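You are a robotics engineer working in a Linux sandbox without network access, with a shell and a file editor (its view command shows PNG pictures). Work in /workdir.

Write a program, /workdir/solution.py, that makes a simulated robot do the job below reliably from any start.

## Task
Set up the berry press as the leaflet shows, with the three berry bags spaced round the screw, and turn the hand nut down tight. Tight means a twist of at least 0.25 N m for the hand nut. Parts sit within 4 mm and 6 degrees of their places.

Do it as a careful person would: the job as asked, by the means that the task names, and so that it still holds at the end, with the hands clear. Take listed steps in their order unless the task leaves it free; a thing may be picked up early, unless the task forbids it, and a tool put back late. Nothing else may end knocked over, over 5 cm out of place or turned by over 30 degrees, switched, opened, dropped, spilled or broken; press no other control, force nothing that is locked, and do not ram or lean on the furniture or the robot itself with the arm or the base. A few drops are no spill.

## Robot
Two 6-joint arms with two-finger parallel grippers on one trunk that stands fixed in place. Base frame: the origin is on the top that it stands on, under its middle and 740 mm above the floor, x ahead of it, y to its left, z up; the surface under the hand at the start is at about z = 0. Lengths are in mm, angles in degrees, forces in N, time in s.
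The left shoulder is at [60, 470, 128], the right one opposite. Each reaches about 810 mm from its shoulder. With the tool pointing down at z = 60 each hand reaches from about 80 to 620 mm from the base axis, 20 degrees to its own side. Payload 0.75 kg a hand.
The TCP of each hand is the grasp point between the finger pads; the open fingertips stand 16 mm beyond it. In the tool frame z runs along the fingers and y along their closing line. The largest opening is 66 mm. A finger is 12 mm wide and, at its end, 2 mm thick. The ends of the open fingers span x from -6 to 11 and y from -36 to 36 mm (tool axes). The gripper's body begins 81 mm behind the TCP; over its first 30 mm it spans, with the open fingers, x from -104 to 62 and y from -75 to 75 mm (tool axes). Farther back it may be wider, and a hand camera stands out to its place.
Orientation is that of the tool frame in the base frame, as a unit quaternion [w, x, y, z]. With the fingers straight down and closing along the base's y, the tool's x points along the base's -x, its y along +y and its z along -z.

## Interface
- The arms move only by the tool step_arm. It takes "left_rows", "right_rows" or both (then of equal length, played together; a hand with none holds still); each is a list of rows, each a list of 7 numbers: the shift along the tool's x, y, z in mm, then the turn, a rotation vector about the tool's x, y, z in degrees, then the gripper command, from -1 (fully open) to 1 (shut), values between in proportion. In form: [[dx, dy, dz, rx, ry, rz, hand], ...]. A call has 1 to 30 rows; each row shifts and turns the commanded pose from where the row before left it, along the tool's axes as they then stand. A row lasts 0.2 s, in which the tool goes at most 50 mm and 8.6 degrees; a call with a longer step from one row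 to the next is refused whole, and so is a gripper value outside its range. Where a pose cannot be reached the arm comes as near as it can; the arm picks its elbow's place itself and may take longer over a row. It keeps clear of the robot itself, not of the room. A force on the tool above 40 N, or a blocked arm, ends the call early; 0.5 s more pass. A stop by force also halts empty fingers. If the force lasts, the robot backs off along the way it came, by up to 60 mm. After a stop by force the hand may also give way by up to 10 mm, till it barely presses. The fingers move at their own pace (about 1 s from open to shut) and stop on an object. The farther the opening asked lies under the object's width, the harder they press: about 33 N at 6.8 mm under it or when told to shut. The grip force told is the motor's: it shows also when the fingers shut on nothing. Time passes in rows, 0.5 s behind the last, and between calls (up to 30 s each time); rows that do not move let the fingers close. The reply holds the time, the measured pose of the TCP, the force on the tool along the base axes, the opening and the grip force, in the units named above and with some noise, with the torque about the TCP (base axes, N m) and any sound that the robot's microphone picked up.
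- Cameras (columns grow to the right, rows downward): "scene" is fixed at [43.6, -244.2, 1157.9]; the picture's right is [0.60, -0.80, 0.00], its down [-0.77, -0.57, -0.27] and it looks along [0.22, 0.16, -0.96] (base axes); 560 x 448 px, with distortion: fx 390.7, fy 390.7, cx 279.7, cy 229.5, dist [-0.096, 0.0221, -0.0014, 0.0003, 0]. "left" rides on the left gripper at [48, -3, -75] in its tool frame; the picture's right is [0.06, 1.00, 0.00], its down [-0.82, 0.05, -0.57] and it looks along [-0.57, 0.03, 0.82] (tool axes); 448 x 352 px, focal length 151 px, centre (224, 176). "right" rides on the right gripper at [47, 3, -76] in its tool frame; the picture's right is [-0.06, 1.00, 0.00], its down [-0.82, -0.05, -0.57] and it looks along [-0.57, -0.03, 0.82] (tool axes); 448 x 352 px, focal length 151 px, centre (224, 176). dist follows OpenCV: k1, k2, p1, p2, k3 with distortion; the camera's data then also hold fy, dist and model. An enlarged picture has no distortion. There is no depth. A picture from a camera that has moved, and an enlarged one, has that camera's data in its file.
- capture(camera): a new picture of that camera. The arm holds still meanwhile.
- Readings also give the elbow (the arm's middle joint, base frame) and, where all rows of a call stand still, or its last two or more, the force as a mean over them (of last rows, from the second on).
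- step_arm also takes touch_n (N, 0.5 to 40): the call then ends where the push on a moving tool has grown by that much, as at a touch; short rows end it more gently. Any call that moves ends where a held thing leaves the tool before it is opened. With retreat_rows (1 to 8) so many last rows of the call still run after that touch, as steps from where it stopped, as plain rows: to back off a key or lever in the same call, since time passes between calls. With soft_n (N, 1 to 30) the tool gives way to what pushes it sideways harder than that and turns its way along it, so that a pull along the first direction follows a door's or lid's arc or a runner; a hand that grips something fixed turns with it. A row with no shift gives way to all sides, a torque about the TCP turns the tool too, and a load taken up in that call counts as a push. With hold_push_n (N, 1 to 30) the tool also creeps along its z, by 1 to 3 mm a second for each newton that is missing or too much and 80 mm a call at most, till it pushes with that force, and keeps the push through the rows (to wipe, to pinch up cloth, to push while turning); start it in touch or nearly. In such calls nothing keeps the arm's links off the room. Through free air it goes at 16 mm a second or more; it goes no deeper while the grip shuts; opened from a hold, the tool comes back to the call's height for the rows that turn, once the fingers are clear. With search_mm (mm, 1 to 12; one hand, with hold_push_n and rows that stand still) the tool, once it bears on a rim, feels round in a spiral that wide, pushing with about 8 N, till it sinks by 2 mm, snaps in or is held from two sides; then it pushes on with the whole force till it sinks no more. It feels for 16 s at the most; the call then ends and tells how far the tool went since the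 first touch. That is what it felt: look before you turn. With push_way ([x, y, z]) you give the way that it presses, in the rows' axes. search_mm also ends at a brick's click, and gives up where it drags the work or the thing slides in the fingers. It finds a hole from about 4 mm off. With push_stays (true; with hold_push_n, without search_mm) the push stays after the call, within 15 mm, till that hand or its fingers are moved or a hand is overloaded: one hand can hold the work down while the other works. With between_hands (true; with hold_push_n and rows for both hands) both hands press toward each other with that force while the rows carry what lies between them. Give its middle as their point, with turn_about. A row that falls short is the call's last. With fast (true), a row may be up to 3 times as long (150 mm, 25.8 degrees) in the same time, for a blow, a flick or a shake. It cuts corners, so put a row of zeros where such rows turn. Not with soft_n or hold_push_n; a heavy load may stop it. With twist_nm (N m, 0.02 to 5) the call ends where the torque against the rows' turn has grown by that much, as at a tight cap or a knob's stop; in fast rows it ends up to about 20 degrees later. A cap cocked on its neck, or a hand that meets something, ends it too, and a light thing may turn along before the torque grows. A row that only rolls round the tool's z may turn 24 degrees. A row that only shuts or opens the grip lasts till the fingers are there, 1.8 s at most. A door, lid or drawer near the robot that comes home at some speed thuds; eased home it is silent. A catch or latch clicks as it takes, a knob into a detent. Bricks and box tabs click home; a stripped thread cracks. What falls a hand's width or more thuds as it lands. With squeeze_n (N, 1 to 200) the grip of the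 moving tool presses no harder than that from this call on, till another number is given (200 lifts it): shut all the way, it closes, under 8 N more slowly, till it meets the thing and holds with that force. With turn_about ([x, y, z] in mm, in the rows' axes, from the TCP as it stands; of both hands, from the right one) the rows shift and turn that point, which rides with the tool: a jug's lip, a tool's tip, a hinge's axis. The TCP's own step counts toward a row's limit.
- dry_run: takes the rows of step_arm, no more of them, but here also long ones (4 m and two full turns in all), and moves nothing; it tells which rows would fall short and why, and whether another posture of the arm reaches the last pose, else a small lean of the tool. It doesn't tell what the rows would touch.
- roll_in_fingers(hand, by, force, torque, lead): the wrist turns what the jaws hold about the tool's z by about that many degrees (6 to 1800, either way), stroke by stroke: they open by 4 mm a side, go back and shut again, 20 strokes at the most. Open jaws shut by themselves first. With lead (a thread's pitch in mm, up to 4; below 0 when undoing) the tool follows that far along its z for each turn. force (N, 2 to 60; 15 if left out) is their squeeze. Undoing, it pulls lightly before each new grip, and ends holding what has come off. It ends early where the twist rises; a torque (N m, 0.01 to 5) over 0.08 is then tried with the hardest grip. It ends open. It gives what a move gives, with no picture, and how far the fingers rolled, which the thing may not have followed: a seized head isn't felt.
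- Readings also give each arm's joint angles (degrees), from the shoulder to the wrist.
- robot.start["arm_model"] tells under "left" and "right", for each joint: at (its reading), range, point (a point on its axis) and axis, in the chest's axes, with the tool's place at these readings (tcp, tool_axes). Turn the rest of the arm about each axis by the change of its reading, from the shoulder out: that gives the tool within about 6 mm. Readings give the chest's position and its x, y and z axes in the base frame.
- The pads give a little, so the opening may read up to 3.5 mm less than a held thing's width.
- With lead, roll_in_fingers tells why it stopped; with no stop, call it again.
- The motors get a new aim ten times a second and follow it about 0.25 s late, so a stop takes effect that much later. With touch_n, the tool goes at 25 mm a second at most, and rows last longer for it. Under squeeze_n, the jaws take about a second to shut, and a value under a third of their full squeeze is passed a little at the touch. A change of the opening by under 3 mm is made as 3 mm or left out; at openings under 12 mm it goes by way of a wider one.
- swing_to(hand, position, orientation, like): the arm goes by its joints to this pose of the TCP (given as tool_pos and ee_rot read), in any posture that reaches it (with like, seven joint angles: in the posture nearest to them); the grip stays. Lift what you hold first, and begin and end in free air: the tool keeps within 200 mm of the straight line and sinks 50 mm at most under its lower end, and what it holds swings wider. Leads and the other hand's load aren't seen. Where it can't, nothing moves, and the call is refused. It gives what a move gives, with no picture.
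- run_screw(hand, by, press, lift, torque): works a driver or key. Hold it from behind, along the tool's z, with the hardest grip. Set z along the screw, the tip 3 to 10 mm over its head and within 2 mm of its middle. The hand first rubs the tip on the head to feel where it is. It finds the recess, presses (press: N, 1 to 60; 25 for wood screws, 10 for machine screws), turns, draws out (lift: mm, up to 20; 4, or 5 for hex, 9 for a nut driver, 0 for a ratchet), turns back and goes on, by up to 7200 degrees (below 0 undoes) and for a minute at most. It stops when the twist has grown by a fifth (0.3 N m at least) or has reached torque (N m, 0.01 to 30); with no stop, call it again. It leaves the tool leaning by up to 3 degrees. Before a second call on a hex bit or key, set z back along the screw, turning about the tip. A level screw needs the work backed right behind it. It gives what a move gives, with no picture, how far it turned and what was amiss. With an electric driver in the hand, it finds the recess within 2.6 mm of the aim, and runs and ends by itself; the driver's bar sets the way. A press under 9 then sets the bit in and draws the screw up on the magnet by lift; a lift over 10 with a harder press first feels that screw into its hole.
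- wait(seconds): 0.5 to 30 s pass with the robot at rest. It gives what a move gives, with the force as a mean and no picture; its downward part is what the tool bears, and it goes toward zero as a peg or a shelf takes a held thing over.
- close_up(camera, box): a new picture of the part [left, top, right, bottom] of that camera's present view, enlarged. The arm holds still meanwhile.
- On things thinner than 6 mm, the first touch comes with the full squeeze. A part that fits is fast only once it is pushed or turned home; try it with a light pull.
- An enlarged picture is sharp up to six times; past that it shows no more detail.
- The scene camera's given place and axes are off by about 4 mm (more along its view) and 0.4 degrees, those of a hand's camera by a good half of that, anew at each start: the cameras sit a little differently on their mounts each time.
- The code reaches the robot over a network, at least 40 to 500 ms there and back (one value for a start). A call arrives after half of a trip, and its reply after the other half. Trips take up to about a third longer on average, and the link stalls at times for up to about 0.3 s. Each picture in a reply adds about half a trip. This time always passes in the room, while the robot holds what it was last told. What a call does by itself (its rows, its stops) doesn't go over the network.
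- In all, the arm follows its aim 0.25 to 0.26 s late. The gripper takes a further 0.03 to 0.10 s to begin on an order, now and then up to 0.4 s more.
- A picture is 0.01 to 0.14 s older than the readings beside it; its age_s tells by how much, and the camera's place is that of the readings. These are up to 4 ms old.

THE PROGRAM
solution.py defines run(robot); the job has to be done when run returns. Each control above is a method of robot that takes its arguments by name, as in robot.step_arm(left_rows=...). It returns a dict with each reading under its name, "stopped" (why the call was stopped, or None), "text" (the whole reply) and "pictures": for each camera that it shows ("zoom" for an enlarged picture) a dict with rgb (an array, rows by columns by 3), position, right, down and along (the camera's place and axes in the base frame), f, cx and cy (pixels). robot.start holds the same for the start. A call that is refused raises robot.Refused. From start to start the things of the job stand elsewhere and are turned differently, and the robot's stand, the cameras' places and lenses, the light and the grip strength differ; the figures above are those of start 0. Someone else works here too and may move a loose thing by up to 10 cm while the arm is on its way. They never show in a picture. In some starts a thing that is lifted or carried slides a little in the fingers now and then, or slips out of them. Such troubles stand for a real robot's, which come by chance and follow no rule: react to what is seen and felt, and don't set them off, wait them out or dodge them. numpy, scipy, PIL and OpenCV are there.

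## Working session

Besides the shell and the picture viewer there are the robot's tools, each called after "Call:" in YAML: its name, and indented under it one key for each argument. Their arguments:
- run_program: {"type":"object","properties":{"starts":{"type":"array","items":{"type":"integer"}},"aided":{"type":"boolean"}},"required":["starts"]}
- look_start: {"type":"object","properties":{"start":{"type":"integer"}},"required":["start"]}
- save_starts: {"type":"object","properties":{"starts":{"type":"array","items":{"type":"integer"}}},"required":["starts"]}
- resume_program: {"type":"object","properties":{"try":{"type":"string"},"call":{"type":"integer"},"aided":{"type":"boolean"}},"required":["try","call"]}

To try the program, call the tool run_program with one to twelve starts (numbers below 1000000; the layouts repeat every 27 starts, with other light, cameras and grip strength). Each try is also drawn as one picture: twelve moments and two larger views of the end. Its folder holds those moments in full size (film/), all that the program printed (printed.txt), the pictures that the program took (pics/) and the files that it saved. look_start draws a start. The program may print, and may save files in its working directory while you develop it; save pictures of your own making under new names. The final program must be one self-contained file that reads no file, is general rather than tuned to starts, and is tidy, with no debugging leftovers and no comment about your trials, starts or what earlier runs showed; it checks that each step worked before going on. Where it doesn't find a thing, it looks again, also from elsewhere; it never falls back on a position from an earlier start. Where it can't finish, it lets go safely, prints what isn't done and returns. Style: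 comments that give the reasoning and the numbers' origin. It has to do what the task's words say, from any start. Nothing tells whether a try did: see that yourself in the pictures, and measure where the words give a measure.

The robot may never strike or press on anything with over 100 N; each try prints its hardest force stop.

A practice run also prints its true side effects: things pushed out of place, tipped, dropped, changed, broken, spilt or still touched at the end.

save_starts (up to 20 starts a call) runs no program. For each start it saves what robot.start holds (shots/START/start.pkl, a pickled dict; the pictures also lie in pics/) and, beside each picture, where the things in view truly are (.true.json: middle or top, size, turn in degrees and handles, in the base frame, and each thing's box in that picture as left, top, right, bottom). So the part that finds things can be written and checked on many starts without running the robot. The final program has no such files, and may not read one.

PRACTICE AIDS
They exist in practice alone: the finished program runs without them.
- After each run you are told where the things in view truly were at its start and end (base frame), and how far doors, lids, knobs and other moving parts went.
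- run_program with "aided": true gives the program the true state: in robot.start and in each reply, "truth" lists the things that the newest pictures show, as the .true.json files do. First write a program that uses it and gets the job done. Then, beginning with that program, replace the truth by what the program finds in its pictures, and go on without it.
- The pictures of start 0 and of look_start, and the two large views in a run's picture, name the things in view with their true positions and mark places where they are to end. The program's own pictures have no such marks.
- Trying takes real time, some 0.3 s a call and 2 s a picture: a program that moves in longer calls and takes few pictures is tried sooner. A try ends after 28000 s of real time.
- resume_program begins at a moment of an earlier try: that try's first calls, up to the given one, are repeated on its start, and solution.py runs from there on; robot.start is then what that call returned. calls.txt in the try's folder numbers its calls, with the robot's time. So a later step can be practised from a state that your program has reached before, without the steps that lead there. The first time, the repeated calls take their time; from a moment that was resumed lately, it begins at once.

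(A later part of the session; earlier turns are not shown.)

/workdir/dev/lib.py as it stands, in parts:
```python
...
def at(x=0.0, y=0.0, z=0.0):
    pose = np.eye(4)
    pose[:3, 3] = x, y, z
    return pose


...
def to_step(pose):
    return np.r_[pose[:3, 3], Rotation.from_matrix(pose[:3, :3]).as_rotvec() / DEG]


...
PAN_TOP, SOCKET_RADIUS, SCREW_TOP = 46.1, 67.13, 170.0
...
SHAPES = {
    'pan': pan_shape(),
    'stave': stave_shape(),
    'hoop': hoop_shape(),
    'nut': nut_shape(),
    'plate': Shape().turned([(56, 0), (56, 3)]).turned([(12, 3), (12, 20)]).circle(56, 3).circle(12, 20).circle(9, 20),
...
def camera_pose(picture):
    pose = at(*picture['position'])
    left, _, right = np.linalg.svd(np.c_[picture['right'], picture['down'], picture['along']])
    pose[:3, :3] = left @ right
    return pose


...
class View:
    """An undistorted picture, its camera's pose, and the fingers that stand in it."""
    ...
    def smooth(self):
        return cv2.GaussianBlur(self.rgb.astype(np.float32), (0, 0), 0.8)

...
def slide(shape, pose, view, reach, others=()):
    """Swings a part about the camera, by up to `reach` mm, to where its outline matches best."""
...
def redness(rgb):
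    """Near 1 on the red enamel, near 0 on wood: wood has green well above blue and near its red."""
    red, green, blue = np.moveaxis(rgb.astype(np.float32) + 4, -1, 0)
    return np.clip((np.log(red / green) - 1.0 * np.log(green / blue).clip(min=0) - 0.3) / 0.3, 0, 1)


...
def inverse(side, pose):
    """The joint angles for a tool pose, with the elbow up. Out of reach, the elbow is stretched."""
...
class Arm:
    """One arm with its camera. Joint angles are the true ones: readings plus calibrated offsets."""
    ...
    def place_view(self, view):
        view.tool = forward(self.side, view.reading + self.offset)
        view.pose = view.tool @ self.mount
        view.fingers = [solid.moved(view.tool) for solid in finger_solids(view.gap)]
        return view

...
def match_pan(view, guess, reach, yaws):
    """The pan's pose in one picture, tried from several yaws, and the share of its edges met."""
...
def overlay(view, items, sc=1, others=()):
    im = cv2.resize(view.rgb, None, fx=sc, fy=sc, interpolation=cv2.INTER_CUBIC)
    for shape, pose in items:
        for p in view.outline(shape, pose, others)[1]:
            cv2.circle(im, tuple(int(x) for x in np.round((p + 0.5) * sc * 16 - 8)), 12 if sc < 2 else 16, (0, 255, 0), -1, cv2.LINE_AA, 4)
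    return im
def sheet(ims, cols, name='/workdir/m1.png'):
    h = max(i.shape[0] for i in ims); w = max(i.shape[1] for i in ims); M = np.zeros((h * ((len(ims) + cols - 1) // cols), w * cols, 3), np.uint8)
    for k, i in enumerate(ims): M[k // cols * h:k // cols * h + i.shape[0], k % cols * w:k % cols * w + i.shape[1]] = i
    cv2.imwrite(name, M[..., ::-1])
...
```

Call:
run_program:
  starts: [0,1,2,3,7,8,11,12,13,15]
  aided: true

```text
start 0: the program crashed; ended at 23 s after 13 calls; force stops 0; side effects: none; picture: runs/012_start0/film.png
truly, at the start (base frame, mm): press pan middle [287.0, -86.0, 85.0], turned -99.0 degrees; drain plate middle [570.0, -397.0, 10.0], turned -9.0 degrees; berry bag middle [474.0, 40.0, 25.0], turned -90.0 degrees; berry bag middle [470.0, 147.0, 25.0], turned -45.0 degrees; stave middle [147.0, 97.0, 54.0], turned -104.0 degrees; stave middle [227.0, 231.0, 54.0], turned -57.0 degrees; stave middle [282.0, 250.0, 54.0], turned 133.0 degrees; stave middle [485.0, 225.0, 54.0], turned 1.0 degrees; stave middle [107.0, 233.0, 54.0], turned -170.0 degrees; stave middle [231.0, 82.0, 54.0], turned -79.0 degrees; stave middle [297.0, 379.0, 54.0], turned -156.0 degrees; stave middle [252.0, 128.0, 54.0], turned 26.0 degrees; stave middle [68.0, 298.0, 54.0], turned 167.0 degrees; stave middle [204.0, 128.0, 54.0], turned 111.0 degrees; hoop middle [258.0, -500.0, 8.0], turned -147.0 degrees; ram middle [407.0, -296.0, 28.0], turned -94.0 degrees
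truly, at the end (base frame, mm): press pan middle [287.0, -86.0, 85.0], turned -99.0 degrees; drain plate middle [570.0, -397.0, 10.0], turned -9.0 degrees; berry bag middle [474.0, 40.0, 25.0], turned -90.0 degrees; berry bag middle [470.0, 147.0, 25.0], turned -45.0 degrees; berry bag middle [478.0, 327.0, 25.0], turned 120.0 degrees; stave middle [147.0, 97.0, 54.0], turned -104.0 degrees; stave middle [227.0, 231.0, 54.0], turned -57.0 degrees; stave middle [282.0, 250.0, 54.0], turned 133.0 degrees; stave middle [485.0, 225.0, 54.0], turned 1.0 degrees; stave middle [107.0, 233.0, 54.0], turned -170.0 degrees; stave middle [231.0, 82.0, 54.0], turned -79.0 degrees; stave middle [297.0, 379.0, 54.0], turned -156.0 degrees; stave middle [252.0, 128.0, 54.0], turned 26.0 degrees; stave middle [68.0, 298.0, 54.0], turned 167.0 degrees; stave middle [204.0, 128.0, 54.0], turned 111.0 degrees; hoop middle [258.0, -500.0, 8.0], turned -147.0 degrees
Traceback (most recent call last):
  File "solution.py", line 838, in run
    calibrate(cal, arm)
    ~~~~~~~~~^^^^^^^^^^
  File "solution.py", line 759, in calibrate
    view, pose = find_pan(arm)
                 ~~~~~~~~^^^^^
  File "solution.py", line 738, in find_pan
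    raise Trouble('the pan was not found')
<run_path>.Trouble: the pan was not found

start 1: the program crashed; ended at 18 s after 13 calls; force stops 0; side effects: none; picture: runs/012_start1/film.png
truly, at the start (base frame, mm): press pan middle [339.0, 1.0, 85.0], turned -90.0 degrees; drain plate middle [453.0, -380.0, 10.0], turned -4.0 degrees; berry bag middle [462.0, 475.0, 25.0], turned 123.0 degrees; berry bag middle [258.0, 254.0, 25.0], turned -110.0 degrees; berry bag middle [73.0, 215.0, 25.0], turned -111.0 degrees; stave middle [376.0, 441.0, 54.0], turned 160.0 degrees; stave middle [168.0, 190.0, 54.0], turned -101.0 degrees; stave middle [489.0, 361.0, 54.0], turned -84.0 degrees; stave middle [166.0, 142.0, 54.0], turned -2.0 degrees; stave middle [140.0, 84.0, 54.0], turned -53.0 degrees; stave middle [239.0, 472.0, 54.0], turned -155.0 degrees; stave middle [136.0, 257.0, 54.0], turned 125.0 degrees; stave middle [469.0, 270.0, 54.0], turned 30.0 degrees; stave middle [249.0, 182.0, 54.0], turned 44.0 degrees; stave middle [69.0, 161.0, 54.0], turned -74.0 degrees; hoop middle [187.0, -246.0, 8.0], turned -137.0 degrees
truly, at the end (base frame, mm): press pan middle [339.0, 1.0, 85.0], turned -90.0 degrees; drain plate middle [453.0, -380.0, 10.0], turned -4.0 degrees; berry bag middle [462.0, 475.0, 25.0], turned 123.0 degrees; berry bag middle [258.0, 254.0, 25.0], turned -110.0 degrees; berry bag middle [73.0, 215.0, 25.0], turned -111.0 degrees; stave middle [376.0, 441.0, 54.0], turned 160.0 degrees; stave middle [168.0, 190.0, 54.0], turned -101.0 degrees; stave middle [489.0, 361.0, 54.0], turned -84.0 degrees; stave middle [166.0, 142.0, 54.0], turned -2.0 degrees; stave middle [140.0, 84.0, 54.0], turned -53.0 degrees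; stave middle [239.0, 472.0, 54.0], turned -155.0 degrees; stave middle [136.0, 257.0, 54.0], turned 125.0 degrees; stave middle [469.0, 270.0, 54.0], turned 30.0 degrees; stave middle [249.0, 182.0, 54.0], turned 44.0 degrees; stave middle [69.0, 161.0, 54.0], turned -74.0 degrees; hoop middle [187.0, -246.0, 8.0], turned -137.0 degrees
Traceback (most recent call last):
  File "solution.py", line 838, in run
    calibrate(cal, arm)
    ~~~~~~~~~^^^^^^^^^^
  File "solution.py", line 759, in calibrate
    view, pose = find_pan(arm)
                 ~~~~~~~~^^^^^
  File "solution.py", line 738, in find_pan
    raise Trouble('the pan was not found')
<run_path>.Trouble: the pan was not found

start 2: the program crashed; ended at 20 s after 13 calls; force stops 0; side effects: none; picture: runs/012_start2/film.png
truly, at the start (base frame, mm): press pan middle [394.0, 17.0, 85.0], turned -3.0 degrees; drain plate middle [584.0, -324.0, 10.0], turned 3.0 degrees; berry bag middle [155.0, 42.0, 25.0], turned -38.0 degrees; berry bag middle [153.0, 261.0, 25.0], turned 106.0 degrees; berry bag middle [229.0, 149.0, 25.0], turned 20.0 degrees; stave middle [186.0, 374.0, 23.0], turned -35.0 degrees; stave middle [477.0, 301.0, 54.0], turned -76.0 degrees; stave middle [285.0, 279.0, 17.0], turned 29.0 degrees; stave middle [424.0, 421.0, 54.0], turned -164.0 degrees; stave middle [481.0, 253.0, 54.0], turned -140.0 degrees; stave middle [482.0, 177.0, 54.0], turned -43.0 degrees; stave middle [235.0, 349.0, 27.0], turned 143.0 degrees; stave middle [344.0, 409.0, 54.0], turned -115.0 degrees; stave middle [64.0, 223.0, 54.0], turned -176.0 degrees; stave middle [230.0, 42.0, 54.0], turned -157.0 degrees; hoop middle [224.0, -327.0, 8.0], turned 166.0 degrees
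truly, at the end (base frame, mm): press pan middle [394.0, 17.0, 85.0], turned -3.0 degrees; drain plate middle [584.0, -324.0, 10.0], turned 3.0 degrees; berry bag middle [155.0, 42.0, 25.0], turned -38.0 degrees; berry bag middle [153.0, 261.0, 25.0], turned 106.0 degrees; berry bag middle [229.0, 149.0, 25.0], turned 20.0 degrees; stave middle [186.0, 374.0, 23.0], turned -35.0 degrees; stave middle [477.0, 301.0, 54.0], turned -76.0 degrees; stave middle [285.0, 279.0, 17.0], turned 29.0 degrees; stave middle [424.0, 421.0, 54.0], turned -164.0 degrees; stave middle [481.0, 253.0, 54.0], turned -140.0 degrees; stave middle [482.0, 177.0, 54.0], turned -43.0 degrees; stave middle [235.0, 349.0, 27.0], turned 143.0 degrees; stave middle [344.0, 409.0, 54.0], turned -115.0 degrees; stave middle [64.0, 223.0, 54.0], turned -176.0 degrees; stave middle [230.0, 42.0, 54.0], turned -157.0 degrees; hoop middle [224.0, -327.0, 8.0], turned 166.0 degrees
Traceback (most recent call last):
  File "solution.py", line 838, in run
    calibrate(cal, arm)
    ~~~~~~~~~^^^^^^^^^^
  File "solution.py", line 759, in calibrate
    view, pose = find_pan(arm)
                 ~~~~~~~~^^^^^
  File "solution.py", line 738, in find_pan
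    raise Trouble('the pan was not found')
<run_path>.Trouble: the pan was not found

start 3: the program ran to its end; ended at 159 s after 125 calls; force stops 0; side effects: none; picture: runs/012_start3/film.png
truly, at the start (base frame, mm): press pan middle [325.0, 84.0, 85.0], turned -92.0 degrees; drain plate middle [437.0, -203.0, 10.0], turned 80.0 degrees; berry bag middle [164.0, 207.0, 25.0], turned -75.0 degrees; berry bag middle [419.0, 538.0, 25.0], turned -178.0 degrees; berry bag middle [220.0, 344.0, 25.0], turned -1.0 degrees; stave middle [201.0, 271.0, 54.0], turned -176.0 degrees; stave middle [480.0, 318.0, 54.0], turned 8.0 degrees; stave middle [108.0, 290.0, 54.0], turned 93.0 degrees; stave middle [456.0, 230.0, 54.0], turned -89.0 degrees; stave middle [474.0, 458.0, 54.0], turned -88.0 degrees; stave middle [179.0, 567.0, 54.0], turned 145.0 degrees; stave middle [502.0, 147.0, 54.0], turned -87.0 degrees; stave middle [293.0, 237.0, 54.0], turned 134.0 degrees; stave middle [389.0, 227.0, 54.0], turned -70.0 degrees; stave middle [260.0, 489.0, 54.0], turned 10.0 degrees; hoop middle [224.0, -290.0, 8.0], turned -123.0 degrees
truly, at the end (base frame, mm): press pan middle [325.0, 84.0, 85.0], turned -92.0 degrees; drain plate middle [437.0, -203.0, 10.0], turned 80.0 degrees; berry bag middle [164.0, 207.0, 25.0], turned -75.0 degrees; berry bag middle [419.0, 538.0, 25.0], turned -178.0 degrees; berry bag middle [220.0, 344.0, 25.0], turned -1.0 degrees; stave middle [201.0, 271.0, 54.0], turned -176.0 degrees; stave middle [480.0, 318.0, 54.0], turned 8.0 degrees; stave middle [108.0, 290.0, 54.0], turned 93.0 degrees; stave middle [456.0, 230.0, 54.0], turned -89.0 degrees; stave middle [474.0, 458.0, 54.0], turned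 -88.0 degrees; stave middle [502.0, 147.0, 54.0], turned -87.0 degrees; stave middle [293.0, 237.0, 54.0], turned 134.0 degrees; stave middle [389.0, 227.0, 54.0], turned -70.0 degrees; stave middle [260.0, 489.0, 54.0], turned 10.0 degrees; hoop middle [224.0, -290.0, 8.0], turned -123.0 degrees; ram middle [539.0, -45.0, 28.0], turned -86.0 degrees

start 7: the program crashed; ended at 22 s after 13 calls; force stops 0; side effects: none; picture: runs/012_start7/film.png
truly, at the start (base frame, mm): press pan middle [281.0, -48.0, 85.0], turned -90.0 degrees; drain plate middle [417.0, -406.0, 10.0], turned 127.0 degrees; berry bag middle [-31.0, 188.0, 25.0], turned 82.0 degrees; berry bag middle [113.0, 96.0, 25.0], turned 98.0 degrees; berry bag middle [440.0, 394.0, 25.0], turned -130.0 degrees; stave middle [238.0, 298.0, 54.0], turned 176.0 degrees; stave middle [441.0, 15.0, 54.0], turned -3.0 degrees; stave middle [122.0, 305.0, 54.0], turned 100.0 degrees; stave middle [430.0, 208.0, 54.0], turned -24.0 degrees; stave middle [419.0, 267.0, 54.0], turned 101.0 degrees; stave middle [73.0, 195.0, 54.0], turned -56.0 degrees; stave middle [184.0, 336.0, 7.0], turned -114.0 degrees; stave middle [390.0, 145.0, 54.0], turned -25.0 degrees; stave middle [444.0, 112.0, 54.0], turned -127.0 degrees; stave middle [175.0, 248.0, 54.0], turned 148.0 degrees; hoop middle [106.0, -292.0, 8.0], turned -6.0 degrees
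truly, at the end (base frame, mm): press pan middle [281.0, -48.0, 85.0], turned -90.0 degrees; drain plate middle [417.0, -406.0, 10.0], turned 127.0 degrees; berry bag middle [-31.0, 188.0, 25.0], turned 82.0 degrees; berry bag middle [113.0, 96.0, 25.0], turned 98.0 degrees; berry bag middle [440.0, 394.0, 25.0], turned -130.0 degrees; stave middle [238.0, 298.0, 54.0], turned 176.0 degrees; stave middle [441.0, 15.0, 54.0], turned -3.0 degrees; stave middle [122.0, 305.0, 54.0], turned 100.0 degrees; stave middle [430.0, 208.0, 54.0], turned -24.0 degrees; stave middle [419.0, 267.0, 54.0], turned 101.0 degrees; stave middle [73.0, 195.0, 54.0], turned -56.0 degrees; stave middle [184.0, 336.0, 7.0], turned -114.0 degrees; stave middle [390.0, 145.0, 54.0], turned -25.0 degrees; stave middle [444.0, 112.0, 54.0], turned -127.0 degrees; stave middle [175.0, 248.0, 54.0], turned 148.0 degrees; hoop middle [106.0, -292.0, 8.0], turned -6.0 degrees
Traceback (most recent call last):
  File "solution.py", line 838, in run
    calibrate(cal, arm)
    ~~~~~~~~~^^^^^^^^^^
  File "solution.py", line 759, in calibrate
    view, pose = find_pan(arm)
                 ~~~~~~~~^^^^^
  File "solution.py", line 738, in find_pan
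    raise Trouble('the pan was not found')
<run_path>.Trouble: the pan was not found

start 8: the program crashed; ended at 115 s after 76 calls; force stops 0; side effects: none; picture: runs/012_start8/film.png
truly, at the start (base frame, mm): press pan middle [283.0, 46.0, 85.0], turned -91.0 degrees; drain plate middle [427.0, -336.0, 10.0], turned -165.0 degrees; berry bag middle [240.0, -98.0, 25.0], turned 1.0 degrees; berry bag middle [218.0, 267.0, 25.0], turned 7.0 degrees; berry bag middle [128.0, 222.0, 25.0], turned 76.0 degrees; stave middle [190.0, 347.0, 7.0], turned -42.0 degrees; stave middle [427.0, 274.0, 54.0], turned -71.0 degrees; stave middle [313.0, 492.0, 54.0], turned 178.0 degrees; stave middle [456.0, 139.0, 54.0], turned -78.0 degrees; stave middle [179.0, 458.0, 54.0], turned -176.0 degrees; stave middle [246.0, 397.0, 54.0], turned -127.0 degrees; stave middle [208.0, 194.0, 54.0], turned 113.0 degrees; stave middle [46.0, 301.0, 54.0], turned 15.0 degrees; stave middle [422.0, 331.0, 54.0], turned -103.0 degrees; stave middle [230.0, 532.0, 54.0], turned 106.0 degrees; hoop middle [133.0, -267.0, 8.0], turned 30.0 degrees
truly, at the end (base frame, mm): press pan middle [283.0, 46.0, 85.0], turned -91.0 degrees; drain plate middle [427.0, -336.0, 10.0], turned -165.0 degrees; berry bag middle [240.0, -98.0, 25.0], turned 1.0 degrees; berry bag middle [218.0, 267.0, 25.0], turned 7.0 degrees; berry bag middle [128.0, 222.0, 25.0], turned 76.0 degrees; stave middle [190.0, 347.0, 7.0], turned -42.0 degrees; stave middle [427.0, 274.0, 54.0], turned -71.0 degrees; stave middle [313.0, 492.0, 54.0], turned 178.0 degrees; stave middle [456.0, 139.0, 54.0], turned -78.0 degrees; stave middle [179.0, 458.0, 54.0], turned -176.0 degrees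; stave middle [246.0, 397.0, 54.0], turned -127.0 degrees; stave middle [208.0, 194.0, 54.0], turned 113.0 degrees; stave middle [46.0, 301.0, 54.0], turned 15.0 degrees; stave middle [422.0, 331.0, 54.0], turned -103.0 degrees; stave middle [230.0, 532.0, 54.0], turned 106.0 degrees; hoop middle [133.0, -267.0, 8.0], turned 30.0 degrees
Traceback (most recent call last):
  File "solution.py", line 838, in run
    calibrate(cal, arm)
    ~~~~~~~~~^^^^^^^^^^
  File "solution.py", line 759, in calibrate
    view, pose = find_pan(arm)
                 ~~~~~~~~^^^^^
  File "solution.py", line 738, in find_pan
    raise Trouble('the pan was not found')
<run_path>.Trouble: the pan was not found

start 11: the program crashed; ended at 20 s after 13 calls; force stops 0; side effects: none; picture: runs/012_start11/film.png
truly, at the start (base frame, mm): press pan middle [330.0, 0.0, 85.0], turned -90.0 degrees; drain plate middle [487.0, -462.0, 10.0], turned -43.0 degrees; berry bag middle [257.0, 146.0, 25.0], turned -2.0 degrees; berry bag middle [131.0, 72.0, 25.0], turned 97.0 degrees; berry bag middle [265.0, 346.0, 25.0], turned -92.0 degrees; stave middle [154.0, 167.0, 54.0], turned -80.0 degrees; stave middle [116.0, 308.0, 7.0], turned -179.0 degrees; stave middle [484.0, 286.0, 54.0], turned 67.0 degrees; stave middle [491.0, 99.0, 54.0], turned 132.0 degrees; stave middle [206.0, 148.0, 54.0], turned -14.0 degrees; stave middle [248.0, 420.0, 54.0], turned -102.0 degrees; stave middle [484.0, 244.0, 54.0], turned -108.0 degrees; stave middle [490.0, 351.0, 54.0], turned 126.0 degrees; stave middle [170.0, 241.0, 54.0], turned 82.0 degrees; stave middle [497.0, 10.0, 54.0], turned -115.0 degrees; hoop middle [140.0, -282.0, 8.0], turned -175.0 degrees
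truly, at the end (base frame, mm): press pan middle [330.0, 0.0, 85.0], turned -90.0 degrees; drain plate middle [487.0, -462.0, 10.0], turned -43.0 degrees; berry bag middle [257.0, 146.0, 25.0], turned -2.0 degrees; berry bag middle [131.0, 72.0, 25.0], turned 97.0 degrees; berry bag middle [265.0, 346.0, 25.0], turned -92.0 degrees; stave middle [154.0, 167.0, 54.0], turned -80.0 degrees; stave middle [116.0, 308.0, 7.0], turned -179.0 degrees; stave middle [484.0, 286.0, 54.0], turned 67.0 degrees; stave middle [491.0, 99.0, 54.0], turned 132.0 degrees; stave middle [206.0, 148.0, 54.0], turned -14.0 degrees; stave middle [248.0, 420.0, 54.0], turned -102.0 degrees; stave middle [484.0, 244.0, 54.0], turned -108.0 degrees; stave middle [490.0, 351.0, 54.0], turned 126.0 degrees; stave middle [170.0, 241.0, 54.0], turned 82.0 degrees; stave middle [497.0, 10.0, 54.0], turned -115.0 degrees; hoop middle [140.0, -282.0, 8.0], turned -175.0 degrees
Traceback (most recent call last):
  File "solution.py", line 838, in run
    calibrate(cal, arm)
    ~~~~~~~~~^^^^^^^^^^
  File "solution.py", line 759, in calibrate
    view, pose = find_pan(arm)
                 ~~~~~~~~^^^^^
  File "solution.py", line 738, in find_pan
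    raise Trouble('the pan was not found')
<run_path>.Trouble: the pan was not found

start 12: the program crashed; ended at 128 s after 76 calls; force stops 0; side effects: none; picture: runs/012_start12/film.png
truly, at the start (base frame, mm): press pan middle [330.0, 100.0, 85.0], turned -90.0 degrees; drain plate middle [626.0, -150.0, 10.0], turned -173.0 degrees; berry bag middle [473.0, 402.0, 25.0], turned -11.0 degrees; berry bag middle [265.0, 574.0, 25.0], turned 58.0 degrees; berry bag middle [182.0, 325.0, 25.0], turned -131.0 degrees; stave middle [473.0, 237.0, 54.0], turned 10.0 degrees; stave middle [331.0, 571.0, 54.0], turned 161.0 degrees; stave middle [210.0, 249.0, 54.0], turned 0.0 degrees; stave middle [231.0, 469.0, 54.0], turned 155.0 degrees; stave middle [140.0, 256.0, 54.0], turned 123.0 degrees; stave middle [271.0, 358.0, 54.0], turned 166.0 degrees; stave middle [139.0, 134.0, 54.0], turned 119.0 degrees; stave middle [353.0, 235.0, 54.0], turned -64.0 degrees; stave middle [209.0, 534.0, 17.0], turned -10.0 degrees; stave middle [478.0, 186.0, 54.0], turned 47.0 degrees; hoop middle [152.0, -269.0, 8.0], turned 31.0 degrees
truly, at the end (base frame, mm): press pan middle [330.0, 100.0, 85.0], turned -90.0 degrees; drain plate middle [626.0, -150.0, 10.0], turned -173.0 degrees; berry bag middle [473.0, 402.0, 25.0], turned -11.0 degrees; berry bag middle [265.0, 574.0, 25.0], turned 58.0 degrees; berry bag middle [182.0, 325.0, 25.0], turned -131.0 degrees; stave middle [473.0, 237.0, 54.0], turned 10.0 degrees; stave middle [331.0, 571.0, 54.0], turned 161.0 degrees; stave middle [210.0, 249.0, 54.0], turned 0.0 degrees; stave middle [231.0, 469.0, 54.0], turned 155.0 degrees; stave middle [140.0, 256.0, 54.0], turned 123.0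 degrees; stave middle [271.0, 358.0, 54.0], turned 166.0 degrees; stave middle [139.0, 134.0, 54.0], turned 119.0 degrees; stave middle [353.0, 235.0, 54.0], turned -64.0 degrees; stave middle [209.0, 534.0, 17.0], turned -10.0 degrees; stave middle [478.0, 186.0, 54.0], turned 47.0 degrees; hoop middle [152.0, -269.0, 8.0], turned 31.0 degrees
Traceback (most recent call last):
  File "solution.py", line 838, in run
    calibrate(cal, arm)
    ~~~~~~~~~^^^^^^^^^^
  File "solution.py", line 759, in calibrate
    view, pose = find_pan(arm)
                 ~~~~~~~~^^^^^
  File "solution.py", line 738, in find_pan
    raise Trouble('the pan was not found')
<run_path>.Trouble: the pan was not found

start 13: the program ran to its end; ended at 179 s after 124 calls; force stops 0; side effects: none; picture: runs/012_start13/film.png
truly, at the start (base frame, mm): press pan middle [330.0, 100.0, 85.0], turned -90.0 degrees; drain plate middle [488.0, -215.0, 10.0], turned -8.0 degrees; berry bag middle [148.0, 151.0, 25.0], turned -121.0 degrees; berry bag middle [94.0, 226.0, 25.0], turned 89.0 degrees; berry bag middle [236.0, 416.0, 25.0], turned 16.0 degrees; stave middle [419.0, 545.0, 54.0], turned -111.0 degrees; stave middle [482.0, 417.0, 54.0], turned -14.0 degrees; stave middle [475.0, 498.0, 54.0], turned 138.0 degrees; stave middle [285.0, 263.0, 54.0], turned -16.0 degrees; stave middle [379.0, 234.0, 54.0], turned 83.0 degrees; stave middle [247.0, 500.0, 54.0], turned -177.0 degrees; stave middle [304.0, 480.0, 54.0], turned 97.0 degrees; stave middle [492.0, 174.0, 54.0], turned -165.0 degrees; stave middle [247.0, 318.0, 54.0], turned 84.0 degrees; stave middle [41.0, 313.0, 7.0], turned 127.0 degrees; hoop middle [191.0, -238.0, 8.0], turned 39.0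 degrees
truly, at the end (base frame, mm): press pan middle [330.0, 100.0, 85.0], turned -90.0 degrees; drain plate middle [488.0, -215.0, 10.0], turned -8.0 degrees; berry bag middle [148.0, 151.0, 25.0], turned -121.0 degrees; berry bag middle [94.0, 226.0, 25.0], turned 89.0 degrees; berry bag middle [236.0, 416.0, 25.0], turned 16.0 degrees; stave middle [419.0, 545.0, 54.0], turned -111.0 degrees; stave middle [482.0, 417.0, 54.0], turned -14.0 degrees; stave middle [475.0, 498.0, 54.0], turned 138.0 degrees; stave middle [285.0, 263.0, 54.0], turned -16.0 degrees; stave middle [379.0, 234.0, 54.0], turned 83.0 degrees; stave middle [247.0, 500.0, 54.0], turned -177.0 degrees; stave middle [304.0, 480.0, 54.0], turned 97.0 degrees; stave middle [492.0, 174.0, 54.0], turned -165.0 degrees; stave middle [247.0, 318.0, 54.0], turned 84.0 degrees; stave middle [41.0, 313.0, 7.0], turned 127.0 degrees; hoop middle [191.0, -238.0, 8.0], turned 39.0 degrees

start 15: the program crashed; ended at 122 s after 76 calls; force stops 0; side effects: none; picture: runs/012_start15/film.png
truly, at the start (base frame, mm): press pan middle [263.0, 46.0, 85.0], turned -90.0 degrees; drain plate middle [500.0, -354.0, 10.0], turned 89.0 degrees; berry bag middle [212.0, 373.0, 25.0], turned -173.0 degrees; berry bag middle [16.0, 243.0, 25.0], turned -37.0 degrees; berry bag middle [89.0, 329.0, 25.0], turned -178.0 degrees; stave middle [412.0, 442.0, 54.0], turned 74.0 degrees; stave middle [319.0, 472.0, 54.0], turned -115.0 degrees; stave middle [443.0, -36.0, 54.0], turned -153.0 degrees; stave middle [416.0, 373.0, 54.0], turned -130.0 degrees; stave middle [227.0, 313.0, 54.0], turned 155.0 degrees; stave middle [406.0, 301.0, 54.0], turned 57.0 degrees; stave middle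 [199.0, 205.0, 54.0], turned -134.0 degrees; stave middle [112.0, 195.0, 54.0], turned 101.0 degrees; stave middle [113.0, 102.0, 54.0], turned -118.0 degrees; stave middle [52.0, 75.0, 54.0], turned -120.0 degrees; hoop middle [110.0, -284.0, 8.0], turned 6.0 degrees
truly, at the end (base frame, mm): press pan middle [263.0, 46.0, 85.0], turned -90.0 degrees; drain plate middle [500.0, -354.0, 10.0], turned 89.0 degrees; berry bag middle [212.0, 373.0, 25.0], turned -173.0 degrees; berry bag middle [16.0, 243.0, 25.0], turned -37.0 degrees; berry bag middle [89.0, 329.0, 25.0], turned -178.0 degrees; stave middle [412.0, 442.0, 54.0], turned 74.0 degrees; stave middle [319.0, 472.0, 54.0], turned -115.0 degrees; stave middle [443.0, -36.0, 54.0], turned -153.0 degrees; stave middle [416.0, 373.0, 54.0], turned -130.0 degrees; stave middle [227.0, 313.0, 54.0], turned 155.0 degrees; stave middle [406.0, 301.0, 54.0], turned 57.0 degrees; stave middle [199.0, 205.0, 54.0], turned -134.0 degrees; stave middle [112.0, 195.0, 54.0], turned 101.0 degrees; stave middle [113.0, 102.0, 54.0], turned -118.0 degrees; stave middle [52.0, 75.0, 54.0], turned -120.0 degrees; hoop middle [110.0, -284.0, 8.0], turned 6.0 degrees
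Traceback (most recent call last):
  File "solution.py", line 838, in run
    calibrate(cal, arm)
    ~~~~~~~~~^^^^^^^^^^
  File "solution.py", line 759, in calibrate
    view, pose = find_pan(arm)
                 ~~~~~~~~^^^^^
  File "solution.py", line 738, in find_pan
    raise Trouble('the pan was not found')
<run_path>.Trouble: the pan was not found
```

```bash
cd /workdir/dev; ls ../runs/012_start0/pics | head -20; python3 -c "
from lib import *
import glob
ims=[]
for s in (0,1,7):
    for f in sorted(glob.glob(f'../runs/012_start{s}/pics/*zoom*.png'))[:4]: ims.append(cv2.resize(cv2.imread(f)[...,::-1],None,fx=0.8,fy=0.8))
sheet(ims,4)
"
```

```text
000_left.json
000_left.png
000_right.json
000_right.png
000_scene.json
000_scene.png
007_zoom.json
007_zoom.png
008_zoom.json
008_zoom.png
011_zoom.json
011_zoom.png
012_zoom.json
012_zoom.png
015_zoom.json
015_zoom.png
016_zoom.json
016_zoom.png
```

View /workdir/m1.png

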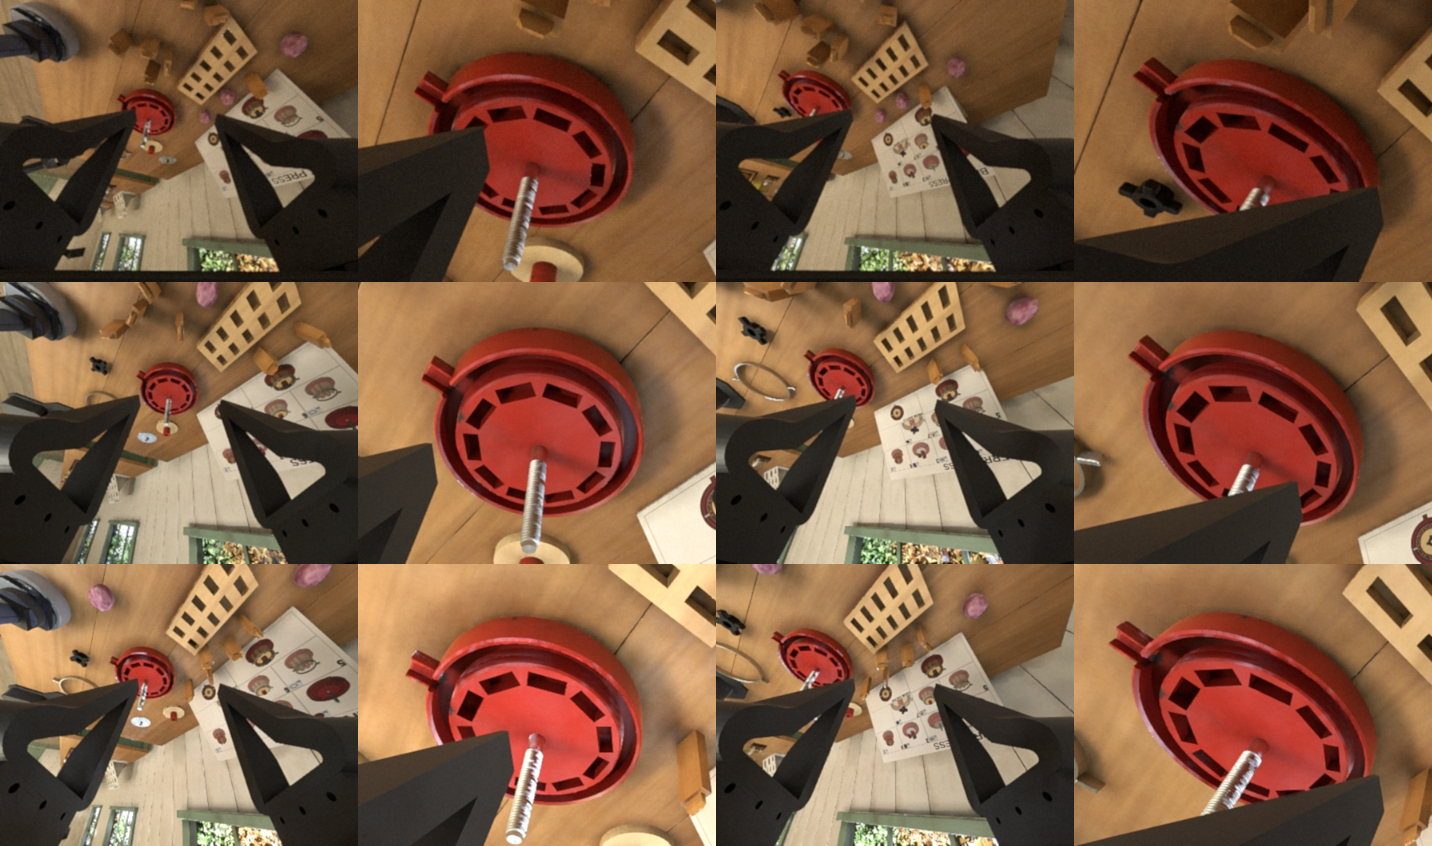

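```bash
cd /workdir/dev; cat > t_pan.py <<'E'
from lib import *
import glob, json
def load(f):
    j=json.load(open(f[:-3]+'json')); j['rgb']=cv2.imread(f)[...,::-1].copy(); return j
ims=[]
for s in (0,1,7):
    fs=sorted(glob.glob(f'../runs/012_start{s}/pics/*zoom*.png'))
    class R: start=pickle.load(open(f'../shots/{s}/start.pkl','rb'))
    arm=Arm(R,'left')
    def mk(f):
        p=load(f); v=View(p,None); v.reading=inverse('left',camera_pose(p)@inv(arm.told_mount)); v.gap=66; return arm.place_view(v)
    wide,view=mk(fs[0]),mk(fs[1])
    red = cv2.morphologyEx(np.uint8(redness(wide.smooth()) > 0.5), cv2.MORPH_CLOSE, np.ones((7, 7)))
    count, _, stats, middles = cv2.connectedComponentsWithStats(red)
    ray, eye = wide.ray(middles[1 + stats[1:, cv2.CC_STAT_AREA].argmax()]), wide.pose[:3, 3]
    middle = eye + ray * (PAN_TOP - eye[2]) / ray[2]
    p1=slide(SHAPES['pan'],at(*middle[:2]),view,30)
    pose, share = match_pan(view, at(*middle[:2]), 30, range(0, 36, 4)); print(middle,share,to_step(pose))
    ims+=[np.dstack([red*255]*3),overlay(view,[(SHAPES['pan'],at(*middle[:2]))]),overlay(view,[(SHAPES['pan'],p1)]),overlay(view,[(SHAPES['pan'],pose)])]
sheet(ims,4)
E
python3 t_pan.py
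```

```text
[280.73 -45.68  46.1 ] 0.41015625 [297.96 -55.19  11.32  -2.12  -1.65   4.68]
[320.13  12.23  46.1 ] 0.535483870967742 [337.94 -12.     6.32  -3.8   -1.75  31.71]
[266.17 -38.06  46.1 ] 0.592274678111588 [278.19 -60.3   20.83  -0.97  -0.82   0.36]
```

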